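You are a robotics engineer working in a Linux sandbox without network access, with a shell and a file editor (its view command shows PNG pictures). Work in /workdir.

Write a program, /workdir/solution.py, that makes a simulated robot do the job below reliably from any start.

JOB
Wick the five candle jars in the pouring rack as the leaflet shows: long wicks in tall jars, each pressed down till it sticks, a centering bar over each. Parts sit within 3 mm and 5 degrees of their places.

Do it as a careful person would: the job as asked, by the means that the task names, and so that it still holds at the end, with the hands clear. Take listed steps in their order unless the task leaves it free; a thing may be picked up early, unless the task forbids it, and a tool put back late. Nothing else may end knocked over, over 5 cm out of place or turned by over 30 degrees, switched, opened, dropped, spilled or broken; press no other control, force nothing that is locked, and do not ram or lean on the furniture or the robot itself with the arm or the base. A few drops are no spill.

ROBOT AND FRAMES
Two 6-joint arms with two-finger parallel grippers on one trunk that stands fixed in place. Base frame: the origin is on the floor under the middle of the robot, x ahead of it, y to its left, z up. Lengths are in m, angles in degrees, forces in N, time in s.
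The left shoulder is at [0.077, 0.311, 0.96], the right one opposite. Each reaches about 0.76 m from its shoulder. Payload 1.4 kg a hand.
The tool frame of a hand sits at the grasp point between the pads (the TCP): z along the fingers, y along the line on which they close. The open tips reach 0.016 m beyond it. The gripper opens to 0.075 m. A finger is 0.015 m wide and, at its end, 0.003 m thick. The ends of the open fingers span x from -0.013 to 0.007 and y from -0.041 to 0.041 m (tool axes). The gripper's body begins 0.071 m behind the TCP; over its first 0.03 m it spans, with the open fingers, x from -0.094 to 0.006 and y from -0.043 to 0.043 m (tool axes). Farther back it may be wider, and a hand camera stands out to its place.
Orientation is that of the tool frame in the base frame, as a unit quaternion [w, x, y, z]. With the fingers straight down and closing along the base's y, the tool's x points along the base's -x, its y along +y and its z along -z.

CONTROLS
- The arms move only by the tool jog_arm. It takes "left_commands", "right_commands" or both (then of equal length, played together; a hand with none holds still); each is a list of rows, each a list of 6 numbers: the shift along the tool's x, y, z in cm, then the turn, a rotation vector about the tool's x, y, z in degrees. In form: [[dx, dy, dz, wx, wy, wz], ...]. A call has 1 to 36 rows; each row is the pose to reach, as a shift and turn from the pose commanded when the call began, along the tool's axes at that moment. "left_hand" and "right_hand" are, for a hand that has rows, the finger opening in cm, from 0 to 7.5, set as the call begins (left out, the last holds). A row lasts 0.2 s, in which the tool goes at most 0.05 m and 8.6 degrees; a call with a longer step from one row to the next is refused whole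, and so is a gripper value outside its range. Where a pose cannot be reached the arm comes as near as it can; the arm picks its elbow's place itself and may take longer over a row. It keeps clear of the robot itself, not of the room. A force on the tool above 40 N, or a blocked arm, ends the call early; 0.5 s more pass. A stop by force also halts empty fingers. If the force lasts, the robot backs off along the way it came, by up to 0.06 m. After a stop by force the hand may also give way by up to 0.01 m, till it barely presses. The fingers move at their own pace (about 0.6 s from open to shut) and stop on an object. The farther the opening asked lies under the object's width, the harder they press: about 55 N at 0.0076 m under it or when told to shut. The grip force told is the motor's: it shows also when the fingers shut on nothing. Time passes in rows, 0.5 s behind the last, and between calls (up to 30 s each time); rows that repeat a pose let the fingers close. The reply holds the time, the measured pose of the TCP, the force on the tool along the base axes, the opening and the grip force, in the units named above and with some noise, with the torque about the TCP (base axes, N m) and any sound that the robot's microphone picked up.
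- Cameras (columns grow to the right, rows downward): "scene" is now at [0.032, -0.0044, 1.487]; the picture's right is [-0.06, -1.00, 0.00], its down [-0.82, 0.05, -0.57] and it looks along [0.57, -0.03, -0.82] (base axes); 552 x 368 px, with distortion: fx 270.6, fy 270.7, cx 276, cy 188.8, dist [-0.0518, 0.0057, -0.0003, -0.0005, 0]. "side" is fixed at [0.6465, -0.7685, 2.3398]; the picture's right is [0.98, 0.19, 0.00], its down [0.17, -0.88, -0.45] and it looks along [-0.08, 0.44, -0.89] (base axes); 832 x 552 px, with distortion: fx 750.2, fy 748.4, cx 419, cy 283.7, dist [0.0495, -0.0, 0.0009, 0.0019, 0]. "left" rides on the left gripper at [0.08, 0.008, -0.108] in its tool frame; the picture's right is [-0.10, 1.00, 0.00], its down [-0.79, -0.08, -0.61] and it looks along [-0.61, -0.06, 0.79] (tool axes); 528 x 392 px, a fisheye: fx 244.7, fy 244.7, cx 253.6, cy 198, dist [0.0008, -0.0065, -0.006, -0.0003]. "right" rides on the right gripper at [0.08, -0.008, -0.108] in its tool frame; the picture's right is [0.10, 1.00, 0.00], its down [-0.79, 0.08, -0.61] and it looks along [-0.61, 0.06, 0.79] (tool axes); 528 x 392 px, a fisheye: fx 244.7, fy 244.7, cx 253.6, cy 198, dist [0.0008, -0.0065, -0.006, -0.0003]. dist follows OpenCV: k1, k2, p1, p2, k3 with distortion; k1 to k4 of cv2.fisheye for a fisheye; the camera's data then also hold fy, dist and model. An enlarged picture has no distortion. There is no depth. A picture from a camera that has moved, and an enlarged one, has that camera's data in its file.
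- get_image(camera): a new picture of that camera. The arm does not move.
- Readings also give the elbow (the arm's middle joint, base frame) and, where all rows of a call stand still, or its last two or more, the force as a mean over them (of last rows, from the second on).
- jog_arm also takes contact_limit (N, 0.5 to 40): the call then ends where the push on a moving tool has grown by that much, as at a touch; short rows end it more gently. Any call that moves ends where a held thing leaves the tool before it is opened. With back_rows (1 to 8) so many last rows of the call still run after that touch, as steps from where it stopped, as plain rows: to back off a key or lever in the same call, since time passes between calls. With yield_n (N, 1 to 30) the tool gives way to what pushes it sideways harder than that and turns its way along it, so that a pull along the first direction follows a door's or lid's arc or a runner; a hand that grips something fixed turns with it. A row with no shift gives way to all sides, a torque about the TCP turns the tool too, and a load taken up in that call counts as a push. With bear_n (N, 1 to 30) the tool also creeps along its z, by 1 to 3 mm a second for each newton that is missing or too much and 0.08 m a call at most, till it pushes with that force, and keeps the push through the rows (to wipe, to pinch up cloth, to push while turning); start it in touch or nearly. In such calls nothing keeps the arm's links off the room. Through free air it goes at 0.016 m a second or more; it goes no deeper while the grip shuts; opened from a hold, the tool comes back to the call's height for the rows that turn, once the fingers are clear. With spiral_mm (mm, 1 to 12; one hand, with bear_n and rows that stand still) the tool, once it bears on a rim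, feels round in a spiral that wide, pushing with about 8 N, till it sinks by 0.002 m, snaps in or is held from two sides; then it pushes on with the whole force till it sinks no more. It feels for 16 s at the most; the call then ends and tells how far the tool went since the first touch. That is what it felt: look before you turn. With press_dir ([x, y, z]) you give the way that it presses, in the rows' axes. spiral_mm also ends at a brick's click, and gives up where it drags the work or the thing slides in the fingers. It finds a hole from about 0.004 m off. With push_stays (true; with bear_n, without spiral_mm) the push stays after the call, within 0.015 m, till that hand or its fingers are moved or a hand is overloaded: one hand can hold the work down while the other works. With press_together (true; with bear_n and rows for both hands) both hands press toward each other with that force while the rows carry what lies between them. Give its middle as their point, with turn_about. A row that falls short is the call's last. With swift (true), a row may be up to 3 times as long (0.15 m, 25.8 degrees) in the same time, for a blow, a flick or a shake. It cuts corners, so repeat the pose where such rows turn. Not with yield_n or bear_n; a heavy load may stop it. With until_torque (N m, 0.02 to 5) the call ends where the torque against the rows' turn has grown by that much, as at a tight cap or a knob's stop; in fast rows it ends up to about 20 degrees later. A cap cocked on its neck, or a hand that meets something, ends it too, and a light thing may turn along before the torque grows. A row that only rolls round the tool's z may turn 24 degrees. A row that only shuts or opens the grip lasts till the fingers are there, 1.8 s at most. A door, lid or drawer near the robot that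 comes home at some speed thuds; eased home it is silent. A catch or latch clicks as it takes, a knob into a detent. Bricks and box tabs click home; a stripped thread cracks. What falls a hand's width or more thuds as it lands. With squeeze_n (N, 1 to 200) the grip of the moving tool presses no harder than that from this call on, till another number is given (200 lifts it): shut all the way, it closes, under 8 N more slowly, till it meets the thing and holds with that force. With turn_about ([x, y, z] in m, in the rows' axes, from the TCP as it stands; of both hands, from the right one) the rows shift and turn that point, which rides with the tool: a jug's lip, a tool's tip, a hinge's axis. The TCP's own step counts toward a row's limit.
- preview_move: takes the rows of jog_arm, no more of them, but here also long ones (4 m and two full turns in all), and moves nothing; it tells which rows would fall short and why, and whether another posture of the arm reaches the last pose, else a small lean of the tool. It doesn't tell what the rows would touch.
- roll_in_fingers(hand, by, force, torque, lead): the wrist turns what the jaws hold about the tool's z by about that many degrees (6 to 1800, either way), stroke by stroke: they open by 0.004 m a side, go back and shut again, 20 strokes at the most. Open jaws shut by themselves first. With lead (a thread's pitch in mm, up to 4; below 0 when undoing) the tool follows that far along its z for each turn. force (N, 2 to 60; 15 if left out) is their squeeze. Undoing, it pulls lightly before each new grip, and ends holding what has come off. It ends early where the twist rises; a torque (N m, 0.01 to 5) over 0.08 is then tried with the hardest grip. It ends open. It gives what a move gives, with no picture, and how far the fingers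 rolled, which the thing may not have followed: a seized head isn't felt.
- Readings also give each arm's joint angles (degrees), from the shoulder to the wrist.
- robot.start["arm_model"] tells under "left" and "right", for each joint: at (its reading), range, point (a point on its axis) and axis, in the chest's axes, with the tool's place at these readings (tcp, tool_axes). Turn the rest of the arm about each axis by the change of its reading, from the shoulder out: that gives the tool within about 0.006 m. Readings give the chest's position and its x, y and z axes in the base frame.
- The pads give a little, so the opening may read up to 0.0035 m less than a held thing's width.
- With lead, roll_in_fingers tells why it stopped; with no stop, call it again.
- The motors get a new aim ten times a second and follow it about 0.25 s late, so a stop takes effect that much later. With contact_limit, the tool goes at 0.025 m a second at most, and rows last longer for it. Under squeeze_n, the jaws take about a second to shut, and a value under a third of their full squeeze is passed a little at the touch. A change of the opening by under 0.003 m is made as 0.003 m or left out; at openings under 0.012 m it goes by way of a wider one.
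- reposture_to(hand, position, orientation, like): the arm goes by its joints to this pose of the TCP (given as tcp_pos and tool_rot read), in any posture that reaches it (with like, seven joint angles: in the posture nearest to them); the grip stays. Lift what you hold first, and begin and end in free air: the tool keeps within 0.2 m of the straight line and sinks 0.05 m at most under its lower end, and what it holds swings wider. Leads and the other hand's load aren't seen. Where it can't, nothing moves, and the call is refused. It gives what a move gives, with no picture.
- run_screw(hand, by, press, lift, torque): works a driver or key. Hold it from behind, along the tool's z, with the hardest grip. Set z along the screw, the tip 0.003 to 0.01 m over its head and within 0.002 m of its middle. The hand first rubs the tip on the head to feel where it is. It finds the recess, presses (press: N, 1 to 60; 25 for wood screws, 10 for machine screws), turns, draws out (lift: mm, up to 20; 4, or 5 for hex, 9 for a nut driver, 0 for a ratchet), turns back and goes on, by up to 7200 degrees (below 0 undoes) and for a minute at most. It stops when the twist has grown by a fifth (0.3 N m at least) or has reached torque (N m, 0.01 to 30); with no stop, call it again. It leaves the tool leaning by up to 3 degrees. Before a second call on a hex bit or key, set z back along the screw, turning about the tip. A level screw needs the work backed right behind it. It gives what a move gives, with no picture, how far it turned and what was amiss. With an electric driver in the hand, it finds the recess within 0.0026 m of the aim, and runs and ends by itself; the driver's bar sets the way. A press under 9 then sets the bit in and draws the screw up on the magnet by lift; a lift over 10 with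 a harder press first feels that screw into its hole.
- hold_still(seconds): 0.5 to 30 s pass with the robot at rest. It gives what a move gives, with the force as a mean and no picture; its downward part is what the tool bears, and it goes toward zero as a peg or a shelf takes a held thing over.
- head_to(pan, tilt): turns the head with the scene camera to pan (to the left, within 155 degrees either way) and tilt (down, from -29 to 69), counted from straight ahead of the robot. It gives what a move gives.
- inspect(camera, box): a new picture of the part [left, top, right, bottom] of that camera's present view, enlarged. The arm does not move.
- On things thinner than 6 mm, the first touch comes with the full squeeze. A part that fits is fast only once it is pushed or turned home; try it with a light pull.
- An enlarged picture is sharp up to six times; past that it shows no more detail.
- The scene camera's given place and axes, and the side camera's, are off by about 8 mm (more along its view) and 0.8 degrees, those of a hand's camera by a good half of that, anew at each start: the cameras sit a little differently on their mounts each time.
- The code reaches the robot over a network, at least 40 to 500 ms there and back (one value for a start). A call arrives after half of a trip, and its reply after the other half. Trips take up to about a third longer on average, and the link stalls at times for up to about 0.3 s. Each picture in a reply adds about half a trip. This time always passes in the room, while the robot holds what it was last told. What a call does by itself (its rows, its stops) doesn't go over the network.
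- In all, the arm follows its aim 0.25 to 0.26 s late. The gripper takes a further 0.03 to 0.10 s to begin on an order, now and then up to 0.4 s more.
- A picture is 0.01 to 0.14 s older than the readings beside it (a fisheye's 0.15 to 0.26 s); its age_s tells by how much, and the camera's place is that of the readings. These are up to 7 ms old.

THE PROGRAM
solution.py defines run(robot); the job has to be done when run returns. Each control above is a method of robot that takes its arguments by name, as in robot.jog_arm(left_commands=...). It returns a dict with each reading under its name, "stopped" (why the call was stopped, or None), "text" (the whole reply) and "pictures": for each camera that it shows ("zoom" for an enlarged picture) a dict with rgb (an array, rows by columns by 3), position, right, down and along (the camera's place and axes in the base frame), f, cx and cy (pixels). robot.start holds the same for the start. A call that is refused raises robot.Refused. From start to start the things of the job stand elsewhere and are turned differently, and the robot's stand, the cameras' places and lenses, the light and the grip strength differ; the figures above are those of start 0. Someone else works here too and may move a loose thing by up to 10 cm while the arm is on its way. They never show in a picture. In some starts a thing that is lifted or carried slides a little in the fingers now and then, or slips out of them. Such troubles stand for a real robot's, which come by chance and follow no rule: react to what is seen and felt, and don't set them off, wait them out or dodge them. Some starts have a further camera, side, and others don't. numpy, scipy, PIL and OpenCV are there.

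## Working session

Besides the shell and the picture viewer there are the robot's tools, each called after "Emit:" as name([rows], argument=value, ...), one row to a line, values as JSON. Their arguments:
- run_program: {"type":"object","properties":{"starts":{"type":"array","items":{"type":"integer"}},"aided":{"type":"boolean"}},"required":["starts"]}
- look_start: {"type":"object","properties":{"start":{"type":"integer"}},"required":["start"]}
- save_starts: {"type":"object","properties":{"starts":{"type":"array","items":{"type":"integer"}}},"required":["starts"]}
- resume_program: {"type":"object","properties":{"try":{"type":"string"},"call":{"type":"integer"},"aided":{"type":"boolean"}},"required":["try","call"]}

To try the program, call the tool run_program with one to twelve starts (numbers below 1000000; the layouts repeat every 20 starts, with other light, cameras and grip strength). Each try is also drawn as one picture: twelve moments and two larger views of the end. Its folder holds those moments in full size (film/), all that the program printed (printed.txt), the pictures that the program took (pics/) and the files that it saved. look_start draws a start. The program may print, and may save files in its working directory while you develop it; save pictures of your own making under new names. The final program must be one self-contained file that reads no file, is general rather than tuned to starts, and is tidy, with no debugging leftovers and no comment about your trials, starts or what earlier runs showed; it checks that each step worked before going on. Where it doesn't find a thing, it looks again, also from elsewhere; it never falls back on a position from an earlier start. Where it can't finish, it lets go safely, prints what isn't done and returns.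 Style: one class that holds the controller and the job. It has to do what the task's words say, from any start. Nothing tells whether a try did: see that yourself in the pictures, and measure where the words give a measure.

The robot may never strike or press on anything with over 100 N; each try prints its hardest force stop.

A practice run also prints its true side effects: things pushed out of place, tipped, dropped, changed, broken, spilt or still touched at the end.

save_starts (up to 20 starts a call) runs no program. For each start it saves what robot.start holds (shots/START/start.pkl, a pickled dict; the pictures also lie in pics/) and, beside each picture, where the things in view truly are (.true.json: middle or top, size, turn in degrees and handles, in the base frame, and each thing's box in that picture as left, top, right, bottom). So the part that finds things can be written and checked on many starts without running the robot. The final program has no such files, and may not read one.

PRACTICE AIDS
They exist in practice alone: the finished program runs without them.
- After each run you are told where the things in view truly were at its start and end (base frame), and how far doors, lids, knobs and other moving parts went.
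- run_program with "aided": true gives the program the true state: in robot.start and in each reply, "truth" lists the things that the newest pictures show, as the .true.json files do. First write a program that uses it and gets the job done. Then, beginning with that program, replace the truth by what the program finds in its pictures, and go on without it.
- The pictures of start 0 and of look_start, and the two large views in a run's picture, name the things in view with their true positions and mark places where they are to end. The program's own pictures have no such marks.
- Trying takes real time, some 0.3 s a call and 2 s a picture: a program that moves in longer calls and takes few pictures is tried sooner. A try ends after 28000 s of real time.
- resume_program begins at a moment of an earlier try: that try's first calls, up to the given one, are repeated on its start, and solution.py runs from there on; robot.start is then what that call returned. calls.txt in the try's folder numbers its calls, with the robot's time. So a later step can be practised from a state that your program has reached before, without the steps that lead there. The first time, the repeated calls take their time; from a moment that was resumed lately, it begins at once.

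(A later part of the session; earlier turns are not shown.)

```bash
cd /workdir && cat src/b_vision.py src/c_filter.py
```

```text
# ---------------------------------------------------------------- pictures

def camera_pose(picture):
    axes = np.c_[picture["right"], picture["down"], picture["along"]]
    return frame(picture["position"], Rotation.from_matrix(axes).as_matrix())


def project(picture, camera, points):
    """The pixels at which a camera at this pose sees the points."""
    x, y, z = np.moveaxis((points - camera[:3, 3]) @ camera[:3, :3], -1, 0)
    if picture.get("model") == "fisheye":
        off_axis = np.maximum(np.hypot(x, y), 1e-9)
        angle = np.arctan2(off_axis, z)
        bent = np.minimum(angle, 1.3) ** 2
        scale = angle * np.polyval([*picture["dist"][::-1], 1], bent) / off_axis
    else:
        scale = 1 / np.maximum(z, 1e-3)
    return np.stack([picture["cx"] + picture["f"] * x * scale,
                     picture["cy"] + picture["f"] * y * scale], axis=-1)


def picture_size(picture):
    return np.array(picture["rgb"].shape[1::-1])


def in_picture(picture, pixels):
    return ((pixels > 3) & (pixels < picture_size(picture) - 4)).all(-1)


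def sample(image, pixels):
    pixels = pixels.astype(np.float32)
    return cv2.remap(image, pixels[..., 0], pixels[..., 1], cv2.INTER_LINEAR,
                     borderMode=cv2.BORDER_REPLICATE)


def edge_field(image, floor):
    """Edge strength (0 to 1) times the cosine and sine of twice the edge normal's angle."""
    across = cv2.Sobel(image, cv2.CV_32F, 1, 0, scale=1 / 8)
    down = cv2.Sobel(image, cv2.CV_32F, 0, 1, scale=1 / 8)
    xx, yy, xy = (across ** 2).sum(2), (down ** 2).sum(2), (across * down).sum(2)
    return np.dstack([xx - yy, 2 * xy]) / (xx + yy + floor ** 2)[..., None]


def edge_maps(view, shrink):
    """How well an edge of each of 12 directions fits at each pixel of the shrunk picture."""
    if shrink not in view.maps:
        small, free = (cv2.resize(image, None, fx=1 / shrink, fy=1 / shrink, interpolation=cv2.INTER_AREA)
                       for image in (view.image, view.free))
        field = edge_field(small, 0.03) * free[..., None]
        field[[0, -1]] = field[:, [0, -1]] = 0
        strength = np.linalg.norm(field, axis=2)
        angles = np.arange(12) * np.pi / 6
        view.maps[shrink] = np.array([
            np.maximum(2 * (field @ np.float32([np.cos(a), np.sin(a)])) - strength, -0.3 * strength)
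            for a in angles])
    return view.maps[shrink]


def outline_scores(view, pixels, normals, shrink):
    """How well outlines lie on edges; `pixels` is indexed by point, outline and coordinate."""
    maps = edge_maps(view, shrink)
    spots = (pixels.astype(np.float32) + 0.5) / shrink - 0.5
    direction = np.round(np.arctan2(normals[:, 1], normals[:, 0]) * 12 / np.pi).astype(int) % 12
    spots[..., 1] = spots[..., 1].clip(0, maps.shape[1] - 1) + direction[:, None] * maps.shape[1]
    return cv2.remap(maps.reshape(-1, maps.shape[2]), spots, None, cv2.INTER_NEAREST).mean(0)


def square_grid(reach, pitch):
    steps = np.arange(-np.ceil(reach / pitch), np.ceil(reach / pitch) + 1) * pitch
    return np.stack(np.meshgrid(steps, steps), axis=2).reshape(-1, 2).astype(np.float32)


def best_shift(view, seen, reach, shrink):
    """The shift in the picture, up to `reach` pixels, that lays an outline best on edges."""
    every, shifts = 1 + len(seen.pixels) // 90, square_grid(min(reach, 85 * shrink), shrink)
    scores = outline_scores(view, seen.pixels[::every, None] + shifts, seen.normals[::every], shrink)
    return scores.max(), shifts[scores.argmax()]


def off_colour(view, part, pixels):
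    """How far the colours at some pixels lie outside a part's range."""
    warmth = sample(view.warmth, pixels)
    return np.maximum(np.maximum(part.warmth[0] - warmth, warmth - part.warmth[1]), 0)


def colour_error(view, fit):
    if len(fit.swatch) < 3:
        return 0.0
    return np.median(off_colour(view, fit.part, project(view.picture, fit.camera, fit.swatch)[None]))


def own_edges(view, fit):
    """For each edge point of a fit, how well it is found on an edge that no other part has claimed."""
    return fit.support * sample(view.free, project(view.picture, fit.camera, fit.points)[None])[0]


def merit(view, fit):
    """How sure it is that a fit shows a part."""
    return own_edges(view, fit).mean() * min(1, fit.share + 0.4) - 0.002 * fit.strain - 3 * colour_error(view, fit)


def evidence(view, fit):
    """How much of a picture a fit explains; of rival fits, the right one explains most."""
    return (own_edges(view, fit) - 0.38).sum() - 0.3 * fit.strain


def edge_peaks(view, pixels, normals, reach):
    """Edges along each normal: half-pixel offsets, strengths (0 to 1) and exact offsets."""
    offsets = np.arange(-2 * reach - 3, 2 * reach + 4) / 2
    line = pixels[:, None] + offsets[:, None] * normals[:, None]
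    along = normals[:, None, ::-1] * [1, -1]
    profile = sum(sample(view.image, line + k * along) for k in (-3, -1.5, 0, 1.5, 3)) / 5
    slope = np.linalg.norm(profile[:, 3:] - profile[:, :-3], axis=2) / 1.5
    before, here, after = slope[:, :-2], slope[:, 1:-1], slope[:, 2:]
    offsets = offsets[1:-4] + 0.75
    strength = np.where((here >= before) & (here > after), here ** 2 / (here ** 2 + view.grain ** 2), 0)
    exact = offsets + 0.25 * (before - after) / np.minimum(before - 2 * here + after, -1e-9)
    return offsets, strength, np.where(strength > 0, exact, offsets)


def settle(peaks, slopes, noise, prior, pull, starts, widths):
    """Pull trial twists onto the nearest edges, ever more sharply; return the best.

    `slopes` tells how each edge point moves along its normal with a twist. Also returns
    each point's edge offset and its support (0 to 1) at the best twist.
    """
    offsets, strength, exact = peaks
    points, twists = np.arange(len(slopes)), starts
    products = (slopes[:, :, None] * slopes[:, None, :]).reshape(-1, 36)

    def lookup(table):
        index = np.round((twists @ slopes.T - offsets[0]) * 2).astype(int)
        return table[points, np.clip(index, 0, len(offsets) - 1)]

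    for width in widths:
        mass, moment = (gaussian_filter1d(table, 2 * width, axis=1, mode="constant") * 5 * width
                        for table in (strength, strength * exact))
        target, support = moment / np.maximum(mass, 1e-9), np.minimum(mass, 1)
        for _ in range(3):
            weight = lookup(support) / (noise ** 2 + 2 * max(width - widths[-1], 0) ** 2)
            normal = (weight @ products).reshape(-1, 6, 6) + prior
            right = (weight * lookup(target)) @ slopes + prior @ pull
            twists = np.linalg.solve(normal, right[..., None])[..., 0]
    strain = (((twists - pull) @ prior) * (twists - pull)).sum(1)
    best = np.argmax(lookup(support).mean(1) - 0.004 * strain)
    return twists[best], lookup(target)[best], lookup(support)[best]


class CandleWicker:
    """The controller and the job."""

    def __init__(self, robot):
        self.robot = robot
        self.reply = robot.start
        self.random = np.random.default_rng(0)
        self.parts = []
        self.rack = None
        self.board = None
        self.stations = [{} for _ in LEAFLET_ORDER]
        self.models = {kind: [new_part(kind, size) for size in ((None,) if kind == "bar" else JAR_HEIGHT)]
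                       for kind in KINDS}
        self.wanted = Counter(name_of(kind, size) for kind in KINDS for size in LEAFLET_ORDER)
        self.looked_at = []             # spots of the bench, and the directions they were seen along
        self.leads = []                 # where missing parts were last
        self.fallen = None              # a part that has just slipped out of a hand
        self.doubted = None             # a station at which something may have gone wrong
        self.attempt = None             # the hand and tool pose of the present step
        self.mishaps = []               # those of the steps that failed
        self.failures = Counter()
        self.arms = {}
        self.unrest = 0                 # seconds to wait till a picture shows the arms at rest
        size = len(ARM_SPREAD)
        self.state = np.zeros(2 * size)
        self.covariance = np.diag(np.tile(ARM_SPREAD, 2) ** 2)
        for number, hand in enumerate(HANDS):
            arm = self.arms[hand] = arm_geometry(robot.start, hand)
            arm.states = np.arange(size) + number * size
            arm.reading = arm.command = self.reading(hand)
            arm.opening = robot.start[f"{hand}_width"]
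            arm.holding = None
            arm.trim = np.zeros(6)
            arm.lens = robot.start["pictures"][hand]
            arm.mount = inverse(arm.reading) @ camera_pose(arm.lens)
            self.state[arm.states[SAG]] = USUAL_SAG

    # ------------------------------------------------------------ the filter

    def reading(self, hand):
        w, x, y, z = self.reply[f"{hand}_tool_rot"]
        return frame(self.reply[f"{hand}_tcp_pos"], Rotation.from_quat([x, y, z, w]).as_matrix())

    def true_tool(self, hand, reading):
        """Where the tool truly is at a reading, and how that depends on the state."""
        arm = self.arms[hand]
        own = self.state[arm.states]
        joints = backward(arm, reading[None])[0][0]
        nominal, points, axes = forward(arm, joints)
        load = (np.cross(carry(nominal, [0, 0, -0.1]) - points, -UP) * axes).sum(1)[1:5]
        tool, points, axes = forward(arm, joints + own[OFFSET] + np.r_[0, own[SAG] * load, 0])
        tool = tool @ inverse(nominal) @ reading @ frame(own[TIP])
        foot = frame(arm.points[0])
        tool = nudged(nudged(foot, own[BASE]) @ inverse(foot) @ tool, own[PLAY])
        by_joint = np.vstack([np.cross(axes, tool[:3, 3] - own[BASE][:3] - points).T, axes.T])
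        slopes = np.zeros((6, len(self.state)))
        slopes[:, arm.states] = np.hstack([
            by_joint, by_joint[:, 1:5] * load, lever(tool[:3, 3] - arm.points[0]),
            twice(tool[:3, :3])[:, :3], np.zeros((6, 6)), np.eye(6)])
        return tool, slopes

    def chained(self, parent, pose, states):
        """A frame given in its parent's frame: its world pose and dependence on the state."""
        origin, parent_slopes = self.locate(parent)
        world = origin @ pose
        slopes = lever(world[:3, 3] - origin[:3, 3]) @ parent_slopes
        slopes[:, states] += twice(origin[:3, :3])
        return world, slopes

    def locate(self, item):
        """World pose, and its dependence on the state, of a part, a hand or the world (None)."""
        if item is None:
            return np.eye(4), np.zeros((6, len(self.state)))
        if isinstance(item, str):
            return self.true_tool(item, self.arms[item].reading)
        return self.chained(item.parent, nudged(item.pose, self.state[item.states]), item.states)

    def where(self, item):
        return self.locate(item)[0]

    def camera(self, hand):
        arm = self.arms[hand]
        states = arm.states[MOUNT]
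        return self.chained(hand, nudged(arm.mount, self.state[states]), states)

    def relative(self, hand, item):
        """The camera's pose, an item's pose, and how the item moves as that camera sees it."""
        (camera, camera_slopes), (pose, slopes) = self.camera(hand), self.locate(item)
        return camera, pose, slopes - lever(pose[:3, 3] - camera[:3, 3]) @ camera_slopes

    def add_part(self, part, pose, spread):
        """Enter a part at a world pose, or start its estimate afresh there."""
        if not hasattr(part, "states"):
            part.states = np.arange(6) + len(self.state)
            self.state = np.r_[self.state, np.zeros(6)]
            self.covariance = np.pad(self.covariance, (0, 6))
        if not any(part is known for known in self.parts):
            self.parts.append(part)
        part.pose, part.parent, part.play = pose, None, NUDGE
        self.state[part.states] = 0
        self.covariance[part.states] = self.covariance[:, part.states] = 0
        self.loosen(part, spread)

    def loosen(self, part, spread, axes=np.eye(3)):
        """Allow for a part having moved by `spread` along and about the given world axes."""
        mapping = twice(self.where(part.parent)[:3, :3].T @ axes) * np.array(spread)
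        self.covariance[np.ix_(part.states, part.states)] += mapping @ mapping.T

    def attach(self, part, parent):
        """From now on the part moves with `parent`."""
        (pose, slopes), (origin, parent_slopes) = self.locate(part), self.locate(parent)
        mapping = np.eye(len(self.state))
        mapping[part.states] = twice(origin[:3, :3].T) @ (
            slopes - lever(pose[:3, 3] - origin[:3, 3]) @ parent_slopes)
        self.covariance = mapping @ self.covariance @ mapping.T
        part.pose, part.parent = inverse(origin) @ pose, parent
        self.state[part.states] = 0

    def correct(self, measure):
        """An iterated Kalman step; `measure` gives errors of unit spread and their slopes."""
        before = self.state.copy()
        for _ in range(3):
            error, slopes = measure()
            error = error + slopes @ (self.state - before)
            shared = self.covariance @ slopes.T
            gain = shared @ np.linalg.inv(slopes @ shared + np.eye(len(error)))
            self.state = before + gain @ error
        self.covariance -= gain @ shared.T
        self.covariance = (self.covariance + self.covariance.T) / 2
        for part in self.parts:
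            twist, axis = self.state[part.states], part.pose[:3, 2]
            twist[3:] -= part.round * axis * (axis @ twist[3:])
            part.pose = nudged(part.pose, twist)
            self.state[part.states] = 0

    def constrain(self, part, support, pose, spread):
        """The part lies at `pose` in the frame of `support`, within `spread` per axis."""
        def measure():
            (actual, slopes), (origin, origin_slopes) = self.locate(part), self.locate(support)
            weights = twice(origin[:3, :3].T) / np.array(spread)[:, None]
            slopes = slopes - lever(actual[:3, 3] - origin[:3, 3]) @ origin_slopes
            return weights @ twist_between(actual, origin @ pose), weights @ slopes
        self.correct(measure)

    def note_motion(self, hand, reading):
        """The part of an arm's error that no model explains is forgotten as the arm moves on."""
        arm = self.arms[hand]
        change = twist_between(arm.reading, reading)
        travel = np.linalg.norm(change[:3]) + 0.2 * np.linalg.norm(change[3:])
        arm.reading = reading
        if travel > 0.3 * MM:
            kept, states = np.exp(-0.02 - travel / 0.2), arm.states[PLAY]
            self.state[states] *= kept
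            self.covariance[states] *= kept
            self.covariance[:, states] *= kept
            self.covariance[states, states] += (1 - kept ** 2) * PLAY_SPREAD ** 2

    # ------------------------------------------------------------ seeing

    def new_view(self, hand, picture):
        self.note_motion(hand, camera_pose(picture) @ inverse(self.arms[hand].mount))
        image = cv2.GaussianBlur(np.log(picture["rgb"].astype(np.float32) + 20), (0, 0), 0.8)
        steps = np.linalg.norm(np.diff(image[::3], axis=1), axis=2)
        grain = max(0.008, 2.5 * float(np.percentile(steps, 40)))
        return SimpleNamespace(hand=hand, picture=picture, image=image, grain=grain, maps={},
                               warmth=image[..., 0] - image[..., 2], free=np.ones(image.shape[:2], np.float32))

    def look(self, hand, points):
        """A picture from a hand, enlarged to show the given world points."""
        time.sleep(self.unrest)
        self.unrest = 0
        lens = self.arms[hand].lens
        pixels = project(lens, self.camera(hand)[0], points)
        low = np.array([lens["cx"], lens["cy"]]) - LENS_FIELD
        high = np.minimum(low + 2 * LENS_FIELD, picture_size(lens) - 1)
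        pixels = np.clip(pixels, low, high)
        half = np.maximum(np.ptp(pixels, axis=0) / 2 + 8, 40)
        middle = np.clip((pixels.min(0) + pixels.max(0)) / 2, low + 40, high - 40)
        box = np.r_[np.maximum(middle - half, low), np.minimum(middle + half, high)]
        reply = self.robot.inspect(camera=hand, box=[int(side) for side in box])
        return self.new_view(hand, reply["pictures"]["zoom"])

    def screens(self, but=None):
        """A test for which world points are hidden from an eye by the hands or known parts."""
        hands = [(inverse(self.where(hand)), hand_solids(self.arms[hand].opening, camera=False))
                 for hand in HANDS]
        others = [(part, self.where(part)) for part in self.parts if part is not but]

        def hidden(eye, points):
            result = np.zeros(len(points), bool)
            for into, solids in hands:
                local_eye, local = carry(into, eye), carry(into, points)
                for (_, planes), shift in solids:
                    result |= hidden_by_solid(local_eye - shift, local - shift, planes, 0.8 * MM)
            rays = unit(points - eye)
            for part, pose in others:
                offset = carry(pose, UP * part.height / 2) - eye
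                if part.kind in ("rack", "board") or np.linalg.norm(np.cross(rays, offset), axis=1).min() < 0.05:
                    into = inverse(pose)
                    result |= hidden_by_part(part, carry(into, eye), carry(into, points), own=False)
            return result
        return hidden

    def seen_edges(self, view, camera, part, pose, hidden):
        """The part's visible edge points: their places, pixels, normals and edge numbers, and
        their share of all that face the camera."""
        eye = carry(inverse(pose), camera[:3, 3])
        points, facing = outline(part.edges, eye)
        if part.kind != "fingers":
            facing &= ~hidden_by_part(part, eye, points, own=True)
        points, tangents = carry(pose, points[facing]), part.edges[facing, 3:6] @ pose[:3, :3].T
        pixels = project(view.picture, camera, points)
        along = project(view.picture, camera, points + 1e-4 * tangents) - pixels
        shown = in_picture(view.picture, pixels)
        if hidden is not None and shown.any():
            shown[shown] = ~hidden(camera[:3, 3], points[shown])
        return SimpleNamespace(points=points[shown], pixels=pixels[shown], share=shown.mean(),
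                               normals=unit(along[shown, ::-1] * [1, -1]),
                               numbers=part.edges[facing, -1][shown].astype(int))

    def pixel_slopes(self, view, camera, pose, points):
        """How the points' pixels move with a twist of the part."""
        pixels = project(view.picture, camera, points)
        by_shift = np.stack([project(view.picture, camera, points + 1e-5 * axis) - pixels
                             for axis in np.eye(3)], axis=2) / 1e-5
        return np.concatenate([by_shift, np.cross((points - pose[:3, 3])[:, None], by_shift)], axis=2)

    def refine(self, view, camera, part, pose, expected, spread, reach, hidden):
        """Fit a part's edges from a pose that is within `reach` pixels of the truth."""
        prior = np.linalg.inv(spread)
        for trials, reach in ((40, reach), (12, min(reach, 4)), (1, 2)):
            seen = self.seen_edges(view, camera, part, pose, hidden)
            count = len(seen.points)
            if count < 15:
                return None
            slopes = np.einsum("ni,nij->nj", seen.normals, self.pixel_slopes(view, camera, pose, seen.points))
            scale = np.linalg.norm(slopes[:, :3], axis=1)
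            noise = np.hypot(0.25, 0.08 * MM * scale) * np.sqrt(max(count / 25, 1))
            width = float(np.clip(0.2 * MM * np.median(scale), 0.7, 1.6))
            scatter = np.linalg.inv(prior + 15 * slopes.T @ slopes / count / reach ** 2)
            starts = self.random.normal(size=(trials, 6)) @ np.linalg.cholesky(scatter).T
            starts[0] = 0
            widths = [w for w in (reach / 3, reach / 5) if w > width] + [width]
            twist, target, support = settle(edge_peaks(view, seen.pixels, seen.normals, int(reach) + 3),
                                            slopes, noise, prior, twist_between(pose, expected), starts, widths)
            pose = nudged(pose, twist)
        # Besides the noise of its points, each edge as a whole may lie a little off the model.
        weights = np.sqrt(support) / noise
        bias = np.eye(seen.numbers.max() + 1)[seen.numbers] * (weights * np.hypot(0.2, 0.15 * MM * scale))[:, None]
        sizes = (bias ** 2).sum(0)
        rows = np.c_[slopes, target - slopes @ twist] * weights[:, None]
        rows -= bias @ (((1 - (1 + sizes) ** -0.5) / np.maximum(sizes, 1e-12))[:, None] * (bias.T @ rows))
        left, values, right = np.linalg.svd(rows[:, :6], full_matrices=False)
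        strain, swatch = twist_between(expected, pose), carry(pose, part.swatch)
        if hidden is not None:
            swatch = swatch[in_picture(view.picture, project(view.picture, camera, swatch))
                            & ~hidden(camera[:3, 3], swatch)]
        return SimpleNamespace(pose=pose, camera=camera, quality=support.mean(), share=seen.share,
                               strain=strain @ prior @ strain, weights=values[:, None] * right,
                               error=left.T @ rows[:, 6], points=seen.points, support=support, part=part,
                               expected=expected, spread=spread, swatch=swatch)

    def match(self, view, camera, part, guess, spread, hidden):
        """The best fit of a part near a guessed pose, or None if it is out of sight."""
        points = self.seen_edges(view, camera, part, guess, None).points
        if len(points) < 15:
            return None
        moves = self.pixel_slopes(view, camera, guess, points[::4])
        mean = moves.mean(0)
        shift_spread = mean @ spread @ mean.T
        by_shift = spread @ mean.T @ np.linalg.inv(shift_spread)
        rest = spread - by_shift @ mean @ spread
        reach = 3 * np.sqrt(np.linalg.eigvalsh(shift_spread)[-1])
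        warp = 2.5 * np.sqrt(np.einsum("nij,jk,nik->n", moves, rest, moves).mean())
        if max(reach, warp) < 8:
            return self.refine(view, camera, part, guess, guess, spread, max(reach, warp, 4), hidden)
        size = np.ptp(project(view.picture, camera, points), axis=0).max()
        shrink, trials = int(np.clip(max(reach / 25, size / 130), 1, 6)), []
        for number in range(int(np.clip((warp / shrink) ** 2, 1, 80))):
            twist = self.random.multivariate_normal(np.zeros(6), rest, check_valid="ignore")
            pose = nudged(guess, twist) if number else guess
            seen = self.seen_edges(view, camera, part, pose, hidden)
            if len(seen.pixels) >= 15:
                score, shift = best_shift(view, seen, reach, shrink)
                trials.append((score, nudged(pose, by_shift @ shift)))
        fits = [self.refine(view, camera, part, pose, guess, spread,
                            np.clip(warp, 2 + shrink, 4 + 2.5 * shrink), hidden)
                for _, pose in sorted(trials, key=lambda trial: -trial[0])[:4]]
        return max(filter(None, fits), key=lambda fit: fit.quality - 0.004 * fit.strain, default=None)

    def misfit(self, hand, item, fit):
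        """How a fit differs from the filter's estimate: errors of unit spread and their slopes."""
        camera, pose, slopes = self.relative(hand, item)
        weights = fit.weights @ twice(fit.camera[:3, :3] @ camera[:3, :3].T)
        seen = camera @ inverse(fit.camera) @ fit.pose
        return weights @ twist_between(pose, seen) + fit.error, weights @ slopes

    def surprise(self, hand, item, fit):
        error, slopes = self.misfit(hand, item, fit)
        return error @ np.linalg.solve(slopes @ self.covariance @ slopes.T + np.eye(6), error)

    def absorb(self, hand, item, fit):
        """Feed a fit of a part, or of the hand's own fingers, to the filter."""
        self.correct(lambda: self.misfit(hand, item, fit))

    def fit_known(self, view, item, model=None, slack=(0.15 * MM, 0.15 * DEG)):
        """Fit a part (or another model in the item's place) where the filter expects it."""
        camera, pose, slopes = self.relative(view.hand, item)
        spread = 2 * slopes @ self.covariance @ slopes.T + np.diag(np.repeat(slack, 3) ** 2)
        hidden = None if item in HANDS else self.screens(but=item)
        return self.match(view, camera, model or item, pose, spread, hidden)
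```

```bash
cd /workdir && cat src/d_track.py src/e_move.py
```

```text
    def calibrate_camera(self, hand):
        """Find how the camera sits on its hand, from the fingers at two openings."""
        for opening in (0.04, 0.075):
            self.set_opening(hand, opening)
            fingers = SimpleNamespace(kind="fingers", swatch=np.zeros((0, 3)),
                                      edges=numbered(finger_edges(self.arms[hand].opening)))
            view = self.look(hand, carry(self.where(hand), fingers.edges[fingers.edges[:, 2] > -0.025, :3]))
            fit = self.fit_known(view, hand, fingers)
            if fit is None or fit.quality < FAIR_FIT:
                return False
            self.absorb(hand, hand, fit)
        return True

    def track(self, view, part, wide=False):
        """Update a part from a view; with `wide`, allow for it having slid or tipped.

        Returns True if it was found, False if it is missing, None if it is out of sight.
        """
        fit, moved = self.fit_known(view, part), part.play
        if fit is None or fit.share < {"rack": 0.06, "wick": 0.15}.get(part.kind, 0.25):
            return None
        for slack, play in [(NUDGE, part.play)] + [(SLIDE, SLIDE)] * wide:
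            if fit.quality < (SURE_FIT if slack is NUDGE else 0.65) or fit.strain > 15:
                wider = self.fit_known(view, part, slack=slack)
                if wider and wider.quality > fit.quality + 0.08 and wider.share > 0.7 * fit.share:
                    fit, moved = wider, play
        if fit.quality < FAIR_FIT or (part.parent is None and part.grips and colour_error(view, fit) > 0.15):
            return False
        self.loosen(part, np.repeat([0.03 * MM, 0.02 * DEG], 3))
        states = self.arms[view.hand].states[PLAY]
        for share in (0.1, 0.25, 0.5, 1, 2):
            if self.surprise(view.hand, part, fit) > 25:
                self.loosen(part, share * np.repeat(moved, 3))
                self.covariance[states, states] += (2 * share * PLAY_SPREAD) ** 2 * (part.parent != view.hand)
        self.absorb(view.hand, part, fit)
        return True

    def outline_of(self, part):
        return carry(self.where(part), part.skin)

    def observe(self, hand, parts, points=None, wide=False):
        """Look closely at some parts; tell for each what `track` found."""
        if points is None:
            points = np.vstack([self.outline_of(part) for part in parts])
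        view = self.look(hand, points)
        return [self.track(view, part, wide) for part in parts]

    def check_length(self, hand, wick):
        """Look closely whether a wick is a short or a long one, and correct it."""
        view = self.look(hand, np.vstack([carry(self.where(wick), model.skin) for model in self.models["wick"]]))
        fits = [self.fit_known(view, wick, model, slack=(MM, DEG)) for model in self.models["wick"]]
        if all(fits):
            best = max(fits, key=lambda fit: evidence(view, fit) + 3 * (fit.part.size == wick.size))
            vars(wick).update(vars(best.part))
        return view

    def rest_on_bench(self, part):
        """If a part stands level at about the height of the board or table, it stands on it."""
        pose = self.where(part)
        gap = self.edge_gap(pose[:3, 3])
        top = BOARD if gap > 0 else TABLE
        if tilt_of(pose) < (2 if abs(gap) < 0.03 else 4) * DEG and abs(pose[2, 3] - top) < 4 * MM:
            self.constrain(part, None, level_frame([*pose[:2, 3], top], yaw_of(pose)),
                           [1, 1, (0.3 if gap > 0 else 0.8) * MM, 0.15 * DEG, 0.15 * DEG, 10])

    # ------------------------------------------------------------ moving

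    def jog(self, hand, commands, **options):
        """Send an arm through commanded poses. Returns why it stopped early, or None."""
        arm = self.arms[hand]
        for first in range(0, len(commands), 24):
            batch, into = commands[first:first + 24], inverse(arm.command)
            rows = [(twist_between(np.eye(4), into @ pose) / np.repeat([0.01, DEG], 3)).tolist()
                    for pose in batch]
            self.reply = self.robot.jog_arm(**{f"{hand}_commands": rows}, **options)
            for side in HANDS:
                self.note_motion(side, self.reading(side))
                self.arms[side].opening = self.reply[f"{side}_width"]
            arm.command, self.unrest = batch[-1], 0.35
            if self.reply["stopped"]:
                arm.command = arm.reading
                return self.reply["stopped"]
        return None

    def set_opening(self, hand, opening, **options):
        opening = min(opening, 0.075)
        if opening == 0 or abs(opening - self.arms[hand].opening) > 1.5 * MM:
            self.jog(hand, [self.arms[hand].command], **{f"{hand}_hand": 100 * opening}, **options)

    def reading_for(self, hand, tool):
        """What the arm has to read for its tool to be truly at this pose."""
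        reading = tool
        for _ in range(3):
            reading = reading @ inverse(self.true_tool(hand, reading)[0]) @ tool
        return reading

    def command_for(self, hand, tool, push=0.0):
        """The command that brings the soft arm to a tool pose, pressing down with `push` N."""
        arm, reading = self.arms[hand], self.reading_for(hand, tool)
        joints = backward(arm, reading[None])[0][0]
        nominal, points, axes = forward(arm, joints)
        force = UP * ((arm.holding.weight if arm.holding else 0) - push)
        torques = (np.cross(nominal[:3, 3] - points, force) * axes).sum(1)
        return forward(arm, joints + torques / STIFFNESS)[0] @ inverse(nominal) @ reading

    def follow(self, hand, commands):
        """Send an arm through commands that should neither stop it nor cost it its load."""
        stopped = self.jog(hand, commands)
        self.check_grip(hand)
        if stopped:
            raise RuntimeError(f"the {hand} arm was stopped: {stopped}")

    def steer(self, hand, tool, push=0.0, pace=0.012, rest=0):
        """Move straight to a nearby tool pose. Returns the twist by which it was missed."""
        arm = self.arms[hand]
        command = nudged(self.command_for(hand, tool, push), arm.trim)
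        self.follow(hand, between(arm.command, command, pace, 4 * DEG) + [command] * rest)
        return twist_between(self.where(hand), tool)

    def trim_by(self, hand, miss, gains):
        """Add a share of a miss to the correction for the joints' friction."""
        trim = self.arms[hand].trim + miss * gains
        self.arms[hand].trim = np.r_[capped(trim[:3], 0.012), capped(trim[3:], 2 * DEG)]

    def align(self, hand, tool, within, height):
        """Steer to a tool pose until the hand is within the given distances of it."""
        for _ in range(6):
            miss = self.steer(hand, tool)
            aside, off, askew = np.linalg.norm(miss[:2]), abs(miss[2]), np.linalg.norm(miss[3:])
            if aside < within and off < height and askew < 0.8 * DEG:
                break
            self.trim_by(hand, miss, np.repeat([0.8 if aside > 1.5 * MM else 0.5,
                                                0.7 * (off > 0.7 * height),
                                                0.6 * (askew > 0.5 * DEG)], [2, 1, 3]))
        if max(aside, off) > 4 * MM:
            raise RuntimeError(f"the {hand} hand doesn't get to its place")

    def check_grip(self, hand):
        arm = self.arms[hand]
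        part = arm.holding
        if part is not None and arm.opening < max(arm.held_width - 4 * MM, 0.6 * MM):
            self.attach(part, None)
            arm.holding, self.fallen = None, part
            raise RuntimeError(f"the {part.name} slipped out of the {hand} hand")

    def joints_for(self, hand, tools):
        """Joint angles for a stack of true tool poses, and how much room the limits leave."""
        arm = self.arms[hand]
        own = self.state[arm.states]
        joints, bend = backward(arm, shifted(tools, -own[BASE][:3]))
        read = joints - own[OFFSET]
        room = np.minimum(read - arm.limits[:, 0], arm.limits[:, 1] - read).min(1)
        return joints, np.minimum(room, (bend - LEAST_BEND) / 2)

    def arm_balls(self, hand, tool):
        """Balls (x, y, z, radius) that cover an arm with its tool at this pose."""
        points = forward(self.arms[hand], self.joints_for(hand, tool[None])[0][0])[1]
        links = np.vstack([np.linspace(points[k], points[k + 1], 4) for k in (1, 2, 3)])
        return np.vstack([np.c_[links, np.full(len(links), 0.055)],
                          np.c_[carry(tool, HAND_BALLS[:, :3]), HAND_BALLS[:, 3]]])

    def gap_to_other_arm(self, hand, tools, others=None):
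        """How far the arm stays from the other one, as it stands or at the given tool poses."""
        other = OTHER[hand]
        theirs = np.vstack([self.arm_balls(other, tool) for tool in others or [self.where(other)]])
        own = np.array([self.arm_balls(hand, tool) for tool in tools])
        return (np.linalg.norm(own[:, :, None, :3] - theirs[:, :3], axis=3)
                - own[:, :, None, 3] - theirs[:, 3]).min(axis=(1, 2))

    def obstacles(self, but=()):
        """Surface points of all known things, save the given and the held ones."""
        return np.vstack([np.zeros((0, 3))] + [
            self.outline_of(part) for part in self.parts
            if part.parent not in HANDS and not any(part is other for other in but)])

    def room_gaps(self, points, farthest):
        """How far points stay above the bench, and from what stands behind it and the robot's body.

        Nothing is taken to stand close behind `farthest`, the x of a place that is known to be free.
        """
        floor, back = BOARD, 0.57 if self.rack is None else self.where(self.rack)[0, 3] + 0.07
        if self.board is not None:
            pose = self.where(self.board)
            over = (np.abs(carry(inverse(pose), points)[..., :2]) < np.array(BOARD_HALF) + 2 * MM).all(-1)
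            floor, back = np.where(over, BOARD, TABLE), pose[0, 3] + BOARD_HALF[0] + 0.02
        (x, y, z), shoulder = np.moveaxis(points, -1, 0), self.arms["left"].points[0]
        return z - floor, np.min([max(back, farthest + 0.043) + 0.2 * (z - BOARD) - x,
                                  np.maximum(x - STAND_FRONT, z - STAND_TOP),
                                  np.hypot(x - shoulder[0], np.abs(y) - shoulder[1]) - SHOULDER_RADIUS], axis=0)

    def path_gaps(self, hand, path, obstacles):
        """How far the hand, and what it holds, stay from everything at each pose of a path."""
        arm = self.arms[hand]
        points, gaps = hand_corners(arm.opening), hand_gaps(path, arm.opening, obstacles, 0.03)
        if arm.holding is not None:
            load = carry(arm.holding.pose, arm.holding.skin)
            points = np.vstack([points, load])
            gaps = np.minimum(gaps, cKDTree(obstacles).query(carry(path, load))[0].min(1) - 3 * MM)
        above, around = self.room_gaps(carry(path, points), path[[0, -1], 0, 3].max() + 0.007)
        return np.minimum(gaps, np.minimum(above, around).min(1))

    def tool_at(self, hand, joints):
        arm = self.arms[hand]
        return shifted(forward(arm, joints)[0], self.state[arm.states[BASE]][:3])

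    def within_reach(self, hand, tools):
        """The poses, changed where need be so that no joint comes to its end."""
        arm = self.arms[hand]
        low, high = (arm.limits + [2 * DEG, -2 * DEG]).T + self.state[arm.states[OFFSET]]
        return np.array([tool if room > 2 * DEG else self.tool_at(hand, np.clip(joints, low, high))
                         for tool, joints, room in zip(tools, *self.joints_for(hand, tools))])

    def plan_path(self, hand, goal):
        """The lowest free way to a tool pose, as legs up, across and down; None if there is none."""
        start, obstacles = self.where(hand), self.obstacles()
        ends = np.array([start, goal])
        joints = self.joints_for(hand, ends)[0]
        count = int(max(np.abs(joints[1] - joints[0]).max() / (2 * DEG),
                        np.linalg.norm(goal[:3, 3] - start[:3, 3]) / 0.008)) + 2
        sweep = np.array([start] + [self.tool_at(hand, angles) for angles in np.linspace(*joints, count)[1:-1]] + [goal])
        end_gaps = np.minimum(self.path_gaps(hand, ends, obstacles) - 1.5 * MM, 0.016)
        best = (-0.008, None)
        for height in np.arange(0, 0.22, 0.015) + min(start[2, 3], goal[2, 3]):
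            across = sweep.copy()
            across[:, 2, 3] = np.maximum(np.linspace(start[2, 3], goal[2, 3], count), height)
            moved = np.abs(across - sweep)[:, 2, 3] > MM
            if moved.any():
                across[moved] = self.within_reach(hand, across[moved])
            legs = [between(start, across[0], 0.008, 2 * DEG), list(across),
                    between(across[-1], goal, 0.008, 2 * DEG)]
            path = np.array(sum(legs, []))
            away = np.linalg.norm((path[:, None, :3, 3] - ends[:, :3, 3])[..., :2], axis=2)
            away += 0.2 * np.linalg.norm(path[:, None, :3, :3] - ends[:, :3, :3], axis=(2, 3))
            wanted = np.minimum((end_gaps + 0.4 * away).min(1), 0.016)
            spare = (self.path_gaps(hand, path, obstacles) - wanted).min()
            best = max(best, (spare, legs), key=lambda option: option[0])
            if spare >= 0:
                break
        return best[1]

    def travel(self, hand, goal, make_way=True):
        """Go to a tool pose by a free way; the other arm makes room if need be."""
        legs = self.plan_path(hand, goal)
        if legs is None:
            raise RuntimeError(f"there is no free way for the {hand} hand")
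        poses = sum(legs, [])[::3] + [goal, shifted(goal, -UP * PICK_RISE)]
        if make_way and self.gap_to_other_arm(hand, poses).min() < 0.02:
            self.park(OTHER[hand])
        self.run_legs(hand, legs)

    def travel_to_best(self, hand, tools, scores):
        """Go to the best of some tool poses that has a free way to it. Returns its index, or None."""
        for index in np.argsort(-scores)[:8]:
            if self.plan_path(hand, tools[index]):
                self.travel(hand, tools[index])
                return index
        return None

    def run_legs(self, hand, legs):
        arm = self.arms[hand]
        pace = 0.03 if arm.holding else 0.042
        for leg in legs:
            if any(extent(twist_between(self.where(hand), leg[-1])) > (5 * MM, 1.5 * DEG)):
                commands = [arm.command]
                for tool in leg[2:-1:3] + leg[-1:]:
                    commands += between(commands[-1], self.command_for(hand, tool), pace, 7.5 * DEG)
                arm.trim = np.zeros(6)
                self.follow(hand, commands[1:] + commands[-1:])
                # The robot's own command is never told: draw its estimate towards the readings.
                drift = twist_between(arm.command, self.command_for(hand, self.where(hand)))
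                arm.command = nudged(arm.command, 0.25 * np.r_[capped(drift[:3], 0.01), capped(drift[3:], 1.5 * DEG)])

    def back_off(self, hand):
        """Raise open fingers from whatever lies between them."""
        tool = self.where(hand)
        if tool[2, 3] < BOARD + 0.15:
            self.steer(hand, self.within_reach(hand, shifted(tool[None], PICK_RISE * way_out(tool)))[0])

    def park(self, hand):
        """Draw a hand back to its own side, well above everything."""
        side = 1 if hand == "left" else -1
        goal = tool_frame([0.29, side * 0.44, BOARD + 0.22], side * 20 * DEG, 0)
        if np.linalg.norm(self.where(hand)[:3, 3] - goal[:3, 3]) > 0.02:
            self.travel(hand, goal, make_way=False)

    def vantages(self, hand, target, distances, leans, height=0.0):
        """Free tool poses from which the camera sees a point clear of the fingers."""
        arm = self.arms[hand]
        sight = np.array([-np.sin(14 * DEG), 0, np.cos(14 * DEG)])
        tools = np.array([tool_frame(target, heading, lean * DEG) @ frame(-arm.mount[:3, 3] - distance * sight)
                          for heading in np.arange(24) * 15 * DEG for lean in leans for distance in distances])
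        tools = tools[(self.joints_for(hand, tools)[1] > 6 * DEG) & (tools[:, 2, 3] > BOARD + height)]
        above, around = self.room_gaps(carry(tools, hand_corners(0.075)), target[0])
        free = np.minimum(np.minimum(above, around).min(1), hand_gaps(tools, 0.075, self.obstacles(), 0.03))
        return tools[free > 0.018]
```

```bash
cd /workdir && cat src/f_find.py
```

```text
    # ------------------------------------------------------------ finding

    def look_over(self, hand, middle, half, distances):
        """A picture of a patch of the bench, from a side from which it wasn't seen before."""
        arm = self.arms[hand]
        patch = middle + np.array(list(itertools.product(*[np.linspace(-h, h, 5) for h in half], (0, 0.07))))
        tools = self.vantages(hand, middle + UP * 0.02, distances, (0, 10, 20, 30), height=0.15)
        if not len(tools):
            return None
        cameras, tips = tools @ arm.mount, project(arm.lens, arm.mount, np.zeros(3))
        pixels = np.array([project(arm.lens, camera, patch) for camera in cameras])
        shown = (np.abs(pixels - [arm.lens["cx"], arm.lens["cy"]]) < LENS_FIELD).all(2) & (pixels[..., 1] < tips[1])
        sights = middle - cameras[:, :3, 3]
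        distance, sights, novelty = np.linalg.norm(sights, axis=1), unit(sights), 0.7
        for spot, sight in self.looked_at:
            if np.linalg.norm(spot - middle) < 0.06:
                novelty = np.minimum(novelty, np.linalg.norm(sights - sight, axis=1))
        joints = self.joints_for(hand, np.r_[tools, self.where(hand)[None]])[0]
        scores = (4 * shown.mean(1) + 3 * novelty - 2 * distance - np.abs(np.arccos(-sights[:, 2]) - 28 * DEG)
                  - 0.1 * np.abs(joints[:-1] - joints[-1]).max(1))
        best = self.travel_to_best(hand, tools, scores)
        if best is None:
            return None
        self.looked_at.append((middle, sights[best]))
        self.set_opening(hand, 0.075)
        return self.look(hand, patch)

    def hands_for(self, point):
        """Both hands, the nearer one first."""
        return HANDS if point[1] > 0 else HANDS[::-1]

    def scan(self, view, camera, part, pose, shifts, shrink):
        """How well a part's outline and colour fit as it is shifted over the bench, and its share in view."""
        seen = self.seen_edges(view, camera, part, pose, None)
        if len(seen.points) < 15:
            return np.zeros(len(shifts)), 0
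        every, count = 1 + len(seen.points) // (60 if part.grips else 150), len(part.swatch)
        points = np.vstack([carry(pose, part.swatch), seen.points[::every]])
        moves = self.pixel_slopes(view, camera, pose, points)[:, :, :2].astype(np.float32)
        pixels = project(view.picture, camera, points)[:, None].astype(np.float32) + shifts @ moves.swapaxes(1, 2)
        colour = 0.3 + 0.7 * (off_colour(view, part, pixels[:count]) == 0).mean(0)
        return colour * outline_scores(view, pixels[count:], seen.normals[::every], shrink), seen.share

    def likely_poses(self, view, part, poses, shifts, shrink, count, allowed=lambda spots: 1):
        """The best-fitting of the given poses, each shifted over the bench; none close to a better one."""
        camera, found, chosen = self.camera(view.hand)[0], [], []
        for pose in poses:
            scores, share = self.scan(view, camera, part, pose, shifts, shrink)
            middles = carry(pose, UP * part.height / 2) + np.pad(shifts, ((0, 0), (0, 1)))
            scores *= min(1, share + 0.3) * allowed(middles)
            for _ in range(3):
                best = scores.argmax()
                found.append((scores[best], middles[best], shifted(pose, [*shifts[best], 0])))
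                scores[np.abs(shifts - shifts[best]).max(1) < 0.02] = 0
        for score, middle, pose in sorted(found, key=lambda option: -option[0]):
            if score > 0.12 and all(np.linalg.norm(middle - other) > 0.015 for other, _ in chosen):
                chosen.append((middle, pose))
                if len(chosen) == count:
                    break
        return [pose for _, pose in chosen]

    def spot_rack(self, hand, middle):
        """Look for the rack round a point of the bench and enter it. Tells whether it was found."""
        view = self.look_over(hand, middle, (0.16, 0.32), (0.42, 0.46, 0.5))
        if view is None:
            return False
        rack, camera = self.rack or new_part("rack"), self.camera(hand)[0]
        poses = [level_frame(middle + [*shift, height], yaw * DEG) for shift in square_grid(0.12, 0.12)
                 for height in (-0.02, 0, 0.02) for yaw in range(0, 180, 3)]
        spread = np.diag(np.repeat([0.012, 2.5 * DEG], 3) ** 2)

        def best_fit(guesses):
            fits = [self.match(view, camera, rack, pose, spread, self.screens(but=rack)) for pose in guesses]
            return max(filter(None, fits), key=lambda fit: fit.quality * min(1, fit.share + 0.3), default=None)

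        fit = best_fit(self.likely_poses(view, rack, poses, square_grid(0.06, 0.005), 4, 5))
        if fit is not None:     # the rings all look alike: try it shifted by whole rings as well
            fit = best_fit(fit.pose @ frame(ring_seat(index)) for index in range(5))
        if fit is None or fit.quality < FAIR_FIT - 0.03 * sum(map(bool, self.stations)):
            return False
        if self.rack is not None and fit.pose[:3, 0] @ self.where(rack)[:3, 0] < 0:
            fit.pose = fit.pose @ level_frame((0, 0, 0), np.pi)
        self.add_part(rack, level_frame([*fit.pose[:2, 3], BOARD], yaw_of(fit.pose)),
                      [0.05, 0.05, 0.2 * MM, 0.1 * DEG, 0.1 * DEG, 0.2])
        self.absorb(hand, rack, fit)
        self.rack = rack
        return True

    def find_rack(self):
        """Look for the rack where it was last, or else straight ahead, and to both sides of that."""
        middle = np.array([0.52, 0, BOARD]) if self.rack is None else self.where(self.rack)[:3, 3]
        tries = itertools.product((0, -0.1, 0.1), HANDS[::-1])
        if not any(self.spot_rack(hand, middle + [-0.4 * abs(aside), aside, 0]) for aside, hand in tries):
            raise RuntimeError("the rack was not found")

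    def study_rack(self, hand, count):
        """Look at the rack from widely differing postures, to learn the arm's errors."""
        arm, visited, missed = self.arms[hand], [], 0
        for number in range(count):
            seats = sorted(carry(self.where(self.rack), [ring_seat(index) for index in range(5)]),
                           key=lambda seat: np.linalg.norm(seat - arm.points[0]))
            tools = self.vantages(hand, seats[1 + number % 2], (0.3, 0.36), (-10, 5, 20, 35), height=0.17)
            joints = self.joints_for(hand, tools)[0] * [2, 1, 1, 1.5, 2, 0.6]
            if visited:
                scores = np.min([np.linalg.norm(joints - old, axis=1) for old in visited], axis=0)
            else:
                scores = -np.abs(joints[:, 4:]).sum(1) - tools[:, 2, 2]
            best = self.travel_to_best(hand, tools, scores)
            if best is not None:
                visited.append(joints[best])
                missed = 0 if self.observe(hand, [self.rack])[0] else missed + 1
                if missed > 1:
                    self.find_rack()

    def find_board(self):
        """Find the board under the rack, from its edges in the pictures of both hands."""
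        board, views = self.board or new_part("board"), []
        middle = np.array([*self.where(self.rack)[:2, 3], BOARD]) - [0.06, 0, 0]
        for hand, side in (("left", 1), ("right", -1)):
            view = self.look_over(hand, middle + [0, side * 0.24, 0], (0.22, 0.22), (0.42, 0.46, 0.5))
            if view is not None:
                views.append((view, self.camera(hand)[0]))
        shifts, best = square_grid(0.02, 0.002), (0.35, None)
        for shift, yaw in itertools.product(square_grid(0.12, 0.04), np.arange(-3, 3.1, 0.5) * DEG):
            pose = level_frame(middle + [*shift, 0], yaw)
            scores = sum(np.multiply(*self.scan(view, camera, board, pose, shifts, 2)) for view, camera in views)
            best = max(best, (np.max(scores), shifted(pose, [*shifts[np.argmax(scores)], 0])),
                       key=lambda option: option[0])
        if best[1] is None:
            return False
        self.add_part(board, best[1], [2 * MM, 2 * MM, 0.1 * MM, 0.05 * DEG, 0.05 * DEG, 0.5 * DEG])
        self.board = board
        return True

    def edge_gap(self, points):
        """How far points lie inside the board's edge (below 0: outside)."""
        return (BOARD_HALF - np.abs(carry(inverse(self.where(self.board)), points)[..., :2])).min(-1)

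    def claim_edges(self, view, parts):
        """Mark the edges of known parts in a view, so that they don't count for another part."""
        camera = self.camera(view.hand)[0]
        for part in parts:
            seen = self.seen_edges(view, camera, part, self.where(part), self.screens(but=part))
            along = seen.normals[:, ::-1] * [1, -1] * view.picture["f"] / 100
            ends = np.stack([seen.pixels - along, seen.pixels + along], axis=1)
            cv2.polylines(view.free, list(np.round(ends).astype(np.int32)), False, 0, 3)
        view.maps = {}

    def fit_guess(self, view, model, pose, propped):
        """Fit a part near a guessed pose. Unless `propped`, it lies flat or on the board's edge."""
        camera, middle = self.camera(view.hand)[0], carry(pose, UP * model.height / 2)
        gap, sight = self.edge_gap(middle), unit(middle - camera[:3, 3])
        askew, flat = 8 * DEG < tilt_of(pose) < 60 * DEG, abs(gap) > 0.04 and not propped
        if flat and askew:
            return None
        foot = TABLE if gap < -0.01 or (askew and gap < 0.04) else BOARD - 0.004 * (gap < 0.01)
        pose = shifted(pose, sight / sight[2] * (foot + 0.012 * propped - carry(pose, model.skin)[:, 2].min()))
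        spread = np.diag([2.5 * MM, 2.5 * MM, 1.2 * MM, 0.7 * DEG, 0.7 * DEG, 4 * DEG] if flat else
                         [4 * MM] * 3 + [6 * DEG] * 3) ** 2
        spread[:3, :3] += propped * np.outer(sight, sight) * 0.02 ** 2
        return self.match(view, camera, model, pose, spread, self.screens())

    def guesses(self, view, model, middle, effort):
        """Fits of a model in a view of the bench round `middle`.

        From an effort of 1 on it may have fallen over, from 2 on it may lie on other things.
        """
        margin = (0.0 if model.kind == "wick" else 0.1) + 0.06 * effort
        back = self.where(self.board)[0, 3] + BOARD_HALF[0] + (0.0 if model.kind == "wick" else 0.06)

        def allowed(spots):
            return (self.edge_gap(spots) > -margin) & (spots[:, 0] < back + 0.02 * effort)

        fits = []
        for roll, yaws in attitudes(model.kind, effort > 0):
            poses = [resting(model, turn(UP * yaw * DEG) @ turn([roll * DEG, 0, 0]), middle + [*shift, 0])
                     for yaw in yaws for shift in square_grid(0.11, 0.11)]
            shrink = {"jar": 3, "bar": 2, "wick": 2 if roll else 1}[model.kind]
            shifts = square_grid(0.055, (1 + shrink) * 0.6 * MM)
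            fits += [self.fit_guess(view, model, pose, effort > 1)
                     for pose in self.likely_poses(view, model, poses, shifts, shrink, 4 if roll else 7, allowed)]
        return list(filter(None, fits))

    def find_parts(self, view, models, middle, effort):
        """Enter the new parts that a view shows, each after a closer look."""
        hand, camera = view.hand, self.camera(view.hand)[0]
        self.claim_edges(view, self.parts)
        fits = sum((self.guesses(view, model, middle, effort) for model in models), [])
        for _ in range(12):
            fits = sorted((fit for fit in fits if merit(view, fit) > 0.42), key=lambda fit: -merit(view, fit))
            if not fits:
                break
            sights = unit(np.array([carry(fit.pose, fit.part.swatch).mean(0) for fit in fits]) - camera[:3, 3])
            same = np.linalg.norm(sights - sights[0], axis=1) < 3 * DEG
            rivals = [(fit, model) for fit in list(itertools.compress(fits, same))[:6]
                      for model in (self.models["wick"] if fit.part.kind == "wick" else [fit.part])]
            fits = list(itertools.compress(fits, ~same))
            close = self.look(hand, np.vstack([carry(fit.pose, model.skin) for fit, model in rivals]))
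            self.claim_edges(close, self.parts)
            rivals = [self.refine(close, self.camera(hand)[0], model, fit.pose, fit.expected, fit.spread, 7,
                                  self.screens()) for fit, model in rivals]
            best = max((fit for fit in rivals if fit and merit(close, fit) > 0.45),
                       key=lambda fit: evidence(close, fit), default=None)
            if best is not None and merit(close, best) > 0.52:
                self.claim_edges(view, [self.enter(hand, best, merit(close, best))])

    def enter(self, hand, fit, belief):
        """Enter a newly found part."""
        part = copy.copy(fit.part)
        part.belief = belief
        self.add_part(part, fit.pose, 2 * np.sqrt(np.diag(fit.spread)))
        self.absorb(hand, part, fit)
        self.rest_on_bench(part)
        if part.round:          # its spin is free: set it so that its y axis is level
            level = inverse(part.pose)[:2, 2]
            part.pose = part.pose @ level_frame((0, 0, 0), np.arctan2(level[1], level[0]))
        return part

    def lose(self, part):
        """Forget a part that is not where it was, and note where to look for it."""
        self.leads.append(np.array([*self.where(part)[:2, 3], BOARD]))
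        self.parts = [known for known in self.parts if known is not part]

    def loose_parts(self):
        return [part for part in self.parts if part.kind in KINDS and part.parent is None]

    def lacking(self):
        """The models of which fewer parts are known than the job takes."""
        short_of = self.wanted - Counter(part.name for part in self.parts)
        return [model for kind in KINDS for model in self.models[kind] if short_of[model.name]]

    def tiles(self):
        """The middles of patches that cover the board and its surroundings, right side first."""
        spots = [(-1, -3), (1, -3), (1, -1), (-1, -1), (-1, 1), (1, 1), (1, 3), (-1, 3)]
        return list(carry(self.where(self.board), [(0.115 * x, 0.11 * y, 0) for x, y in spots]))

    def search_patch(self, middle, models, effort):
        """Check on the known parts in a patch of the bench, and enter new ones."""
        views = (self.look_over(hand, middle, (0.15, 0.15), (0.36, 0.42)) for hand in self.hands_for(middle))
        view = next(filter(None, views), None)
        if view is None:
            return
        self.track(view, self.rack)
        for part in self.loose_parts():
            found = self.track(view, part)
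            if found is False and self.observe(view.hand, [part], wide=True)[0] is False:
                self.lose(part)
            elif found and effort and part.kind == "wick" and any(model.kind == "wick" for model in models):
                self.check_length(view.hand, part)
        self.find_parts(view, models, middle, effort)

    def search(self):
        """Look for what is missing: round its last place first, then everywhere, from ever new sides."""
        for effort in (1, 1, 2):
            places = self.leads[-3:] + sorted(self.tiles(), key=lambda tile: min(
                (np.linalg.norm(tile - lead) for lead in self.leads), default=0))
            for middle in places:
                if self.lacking():
                    self.search_patch(middle, self.lacking(), effort)
        for model in self.lacking():
            print(f"a {model.name} was not found")
        self.wanted &= Counter(part.name for part in self.parts)
        self.leads = []

    def confirm(self, parts, times):
        """Look at some parts from new sides; tell for each whether it is there.

        It goes on till each has been found that many times, four looks at the most.
        """
        middle, votes = self.where(parts[-1])[:3, 3], np.zeros(len(parts))
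        for hand in self.hands_for(middle) * 2:
            view = self.look_over(hand, middle, (0.045, 0.045), (0.3, 0.36))
            if view is not None:
                votes += [{True: 1, None: 0, False: -0.6}[self.track(view, part, wide=True)] for part in parts]
            if votes.min() >= times:
                break
        return votes > 0

    def survey(self):
        """Find the rack, learn the arms' errors on it, and find the board and the parts."""
        for hand in HANDS:
            if not self.calibrate_camera(hand):
                self.park(hand)
                self.calibrate_camera(hand)
        self.park("left")
        self.find_rack()
        for hand in HANDS[::-1]:
            self.study_rack(hand, 6)
        if not any(self.find_board() for _ in range(3)):
            raise RuntimeError("the board was not found")
        for middle in self.tiles():
            self.search_patch(middle, sum(self.models.values(), []), 0)
```

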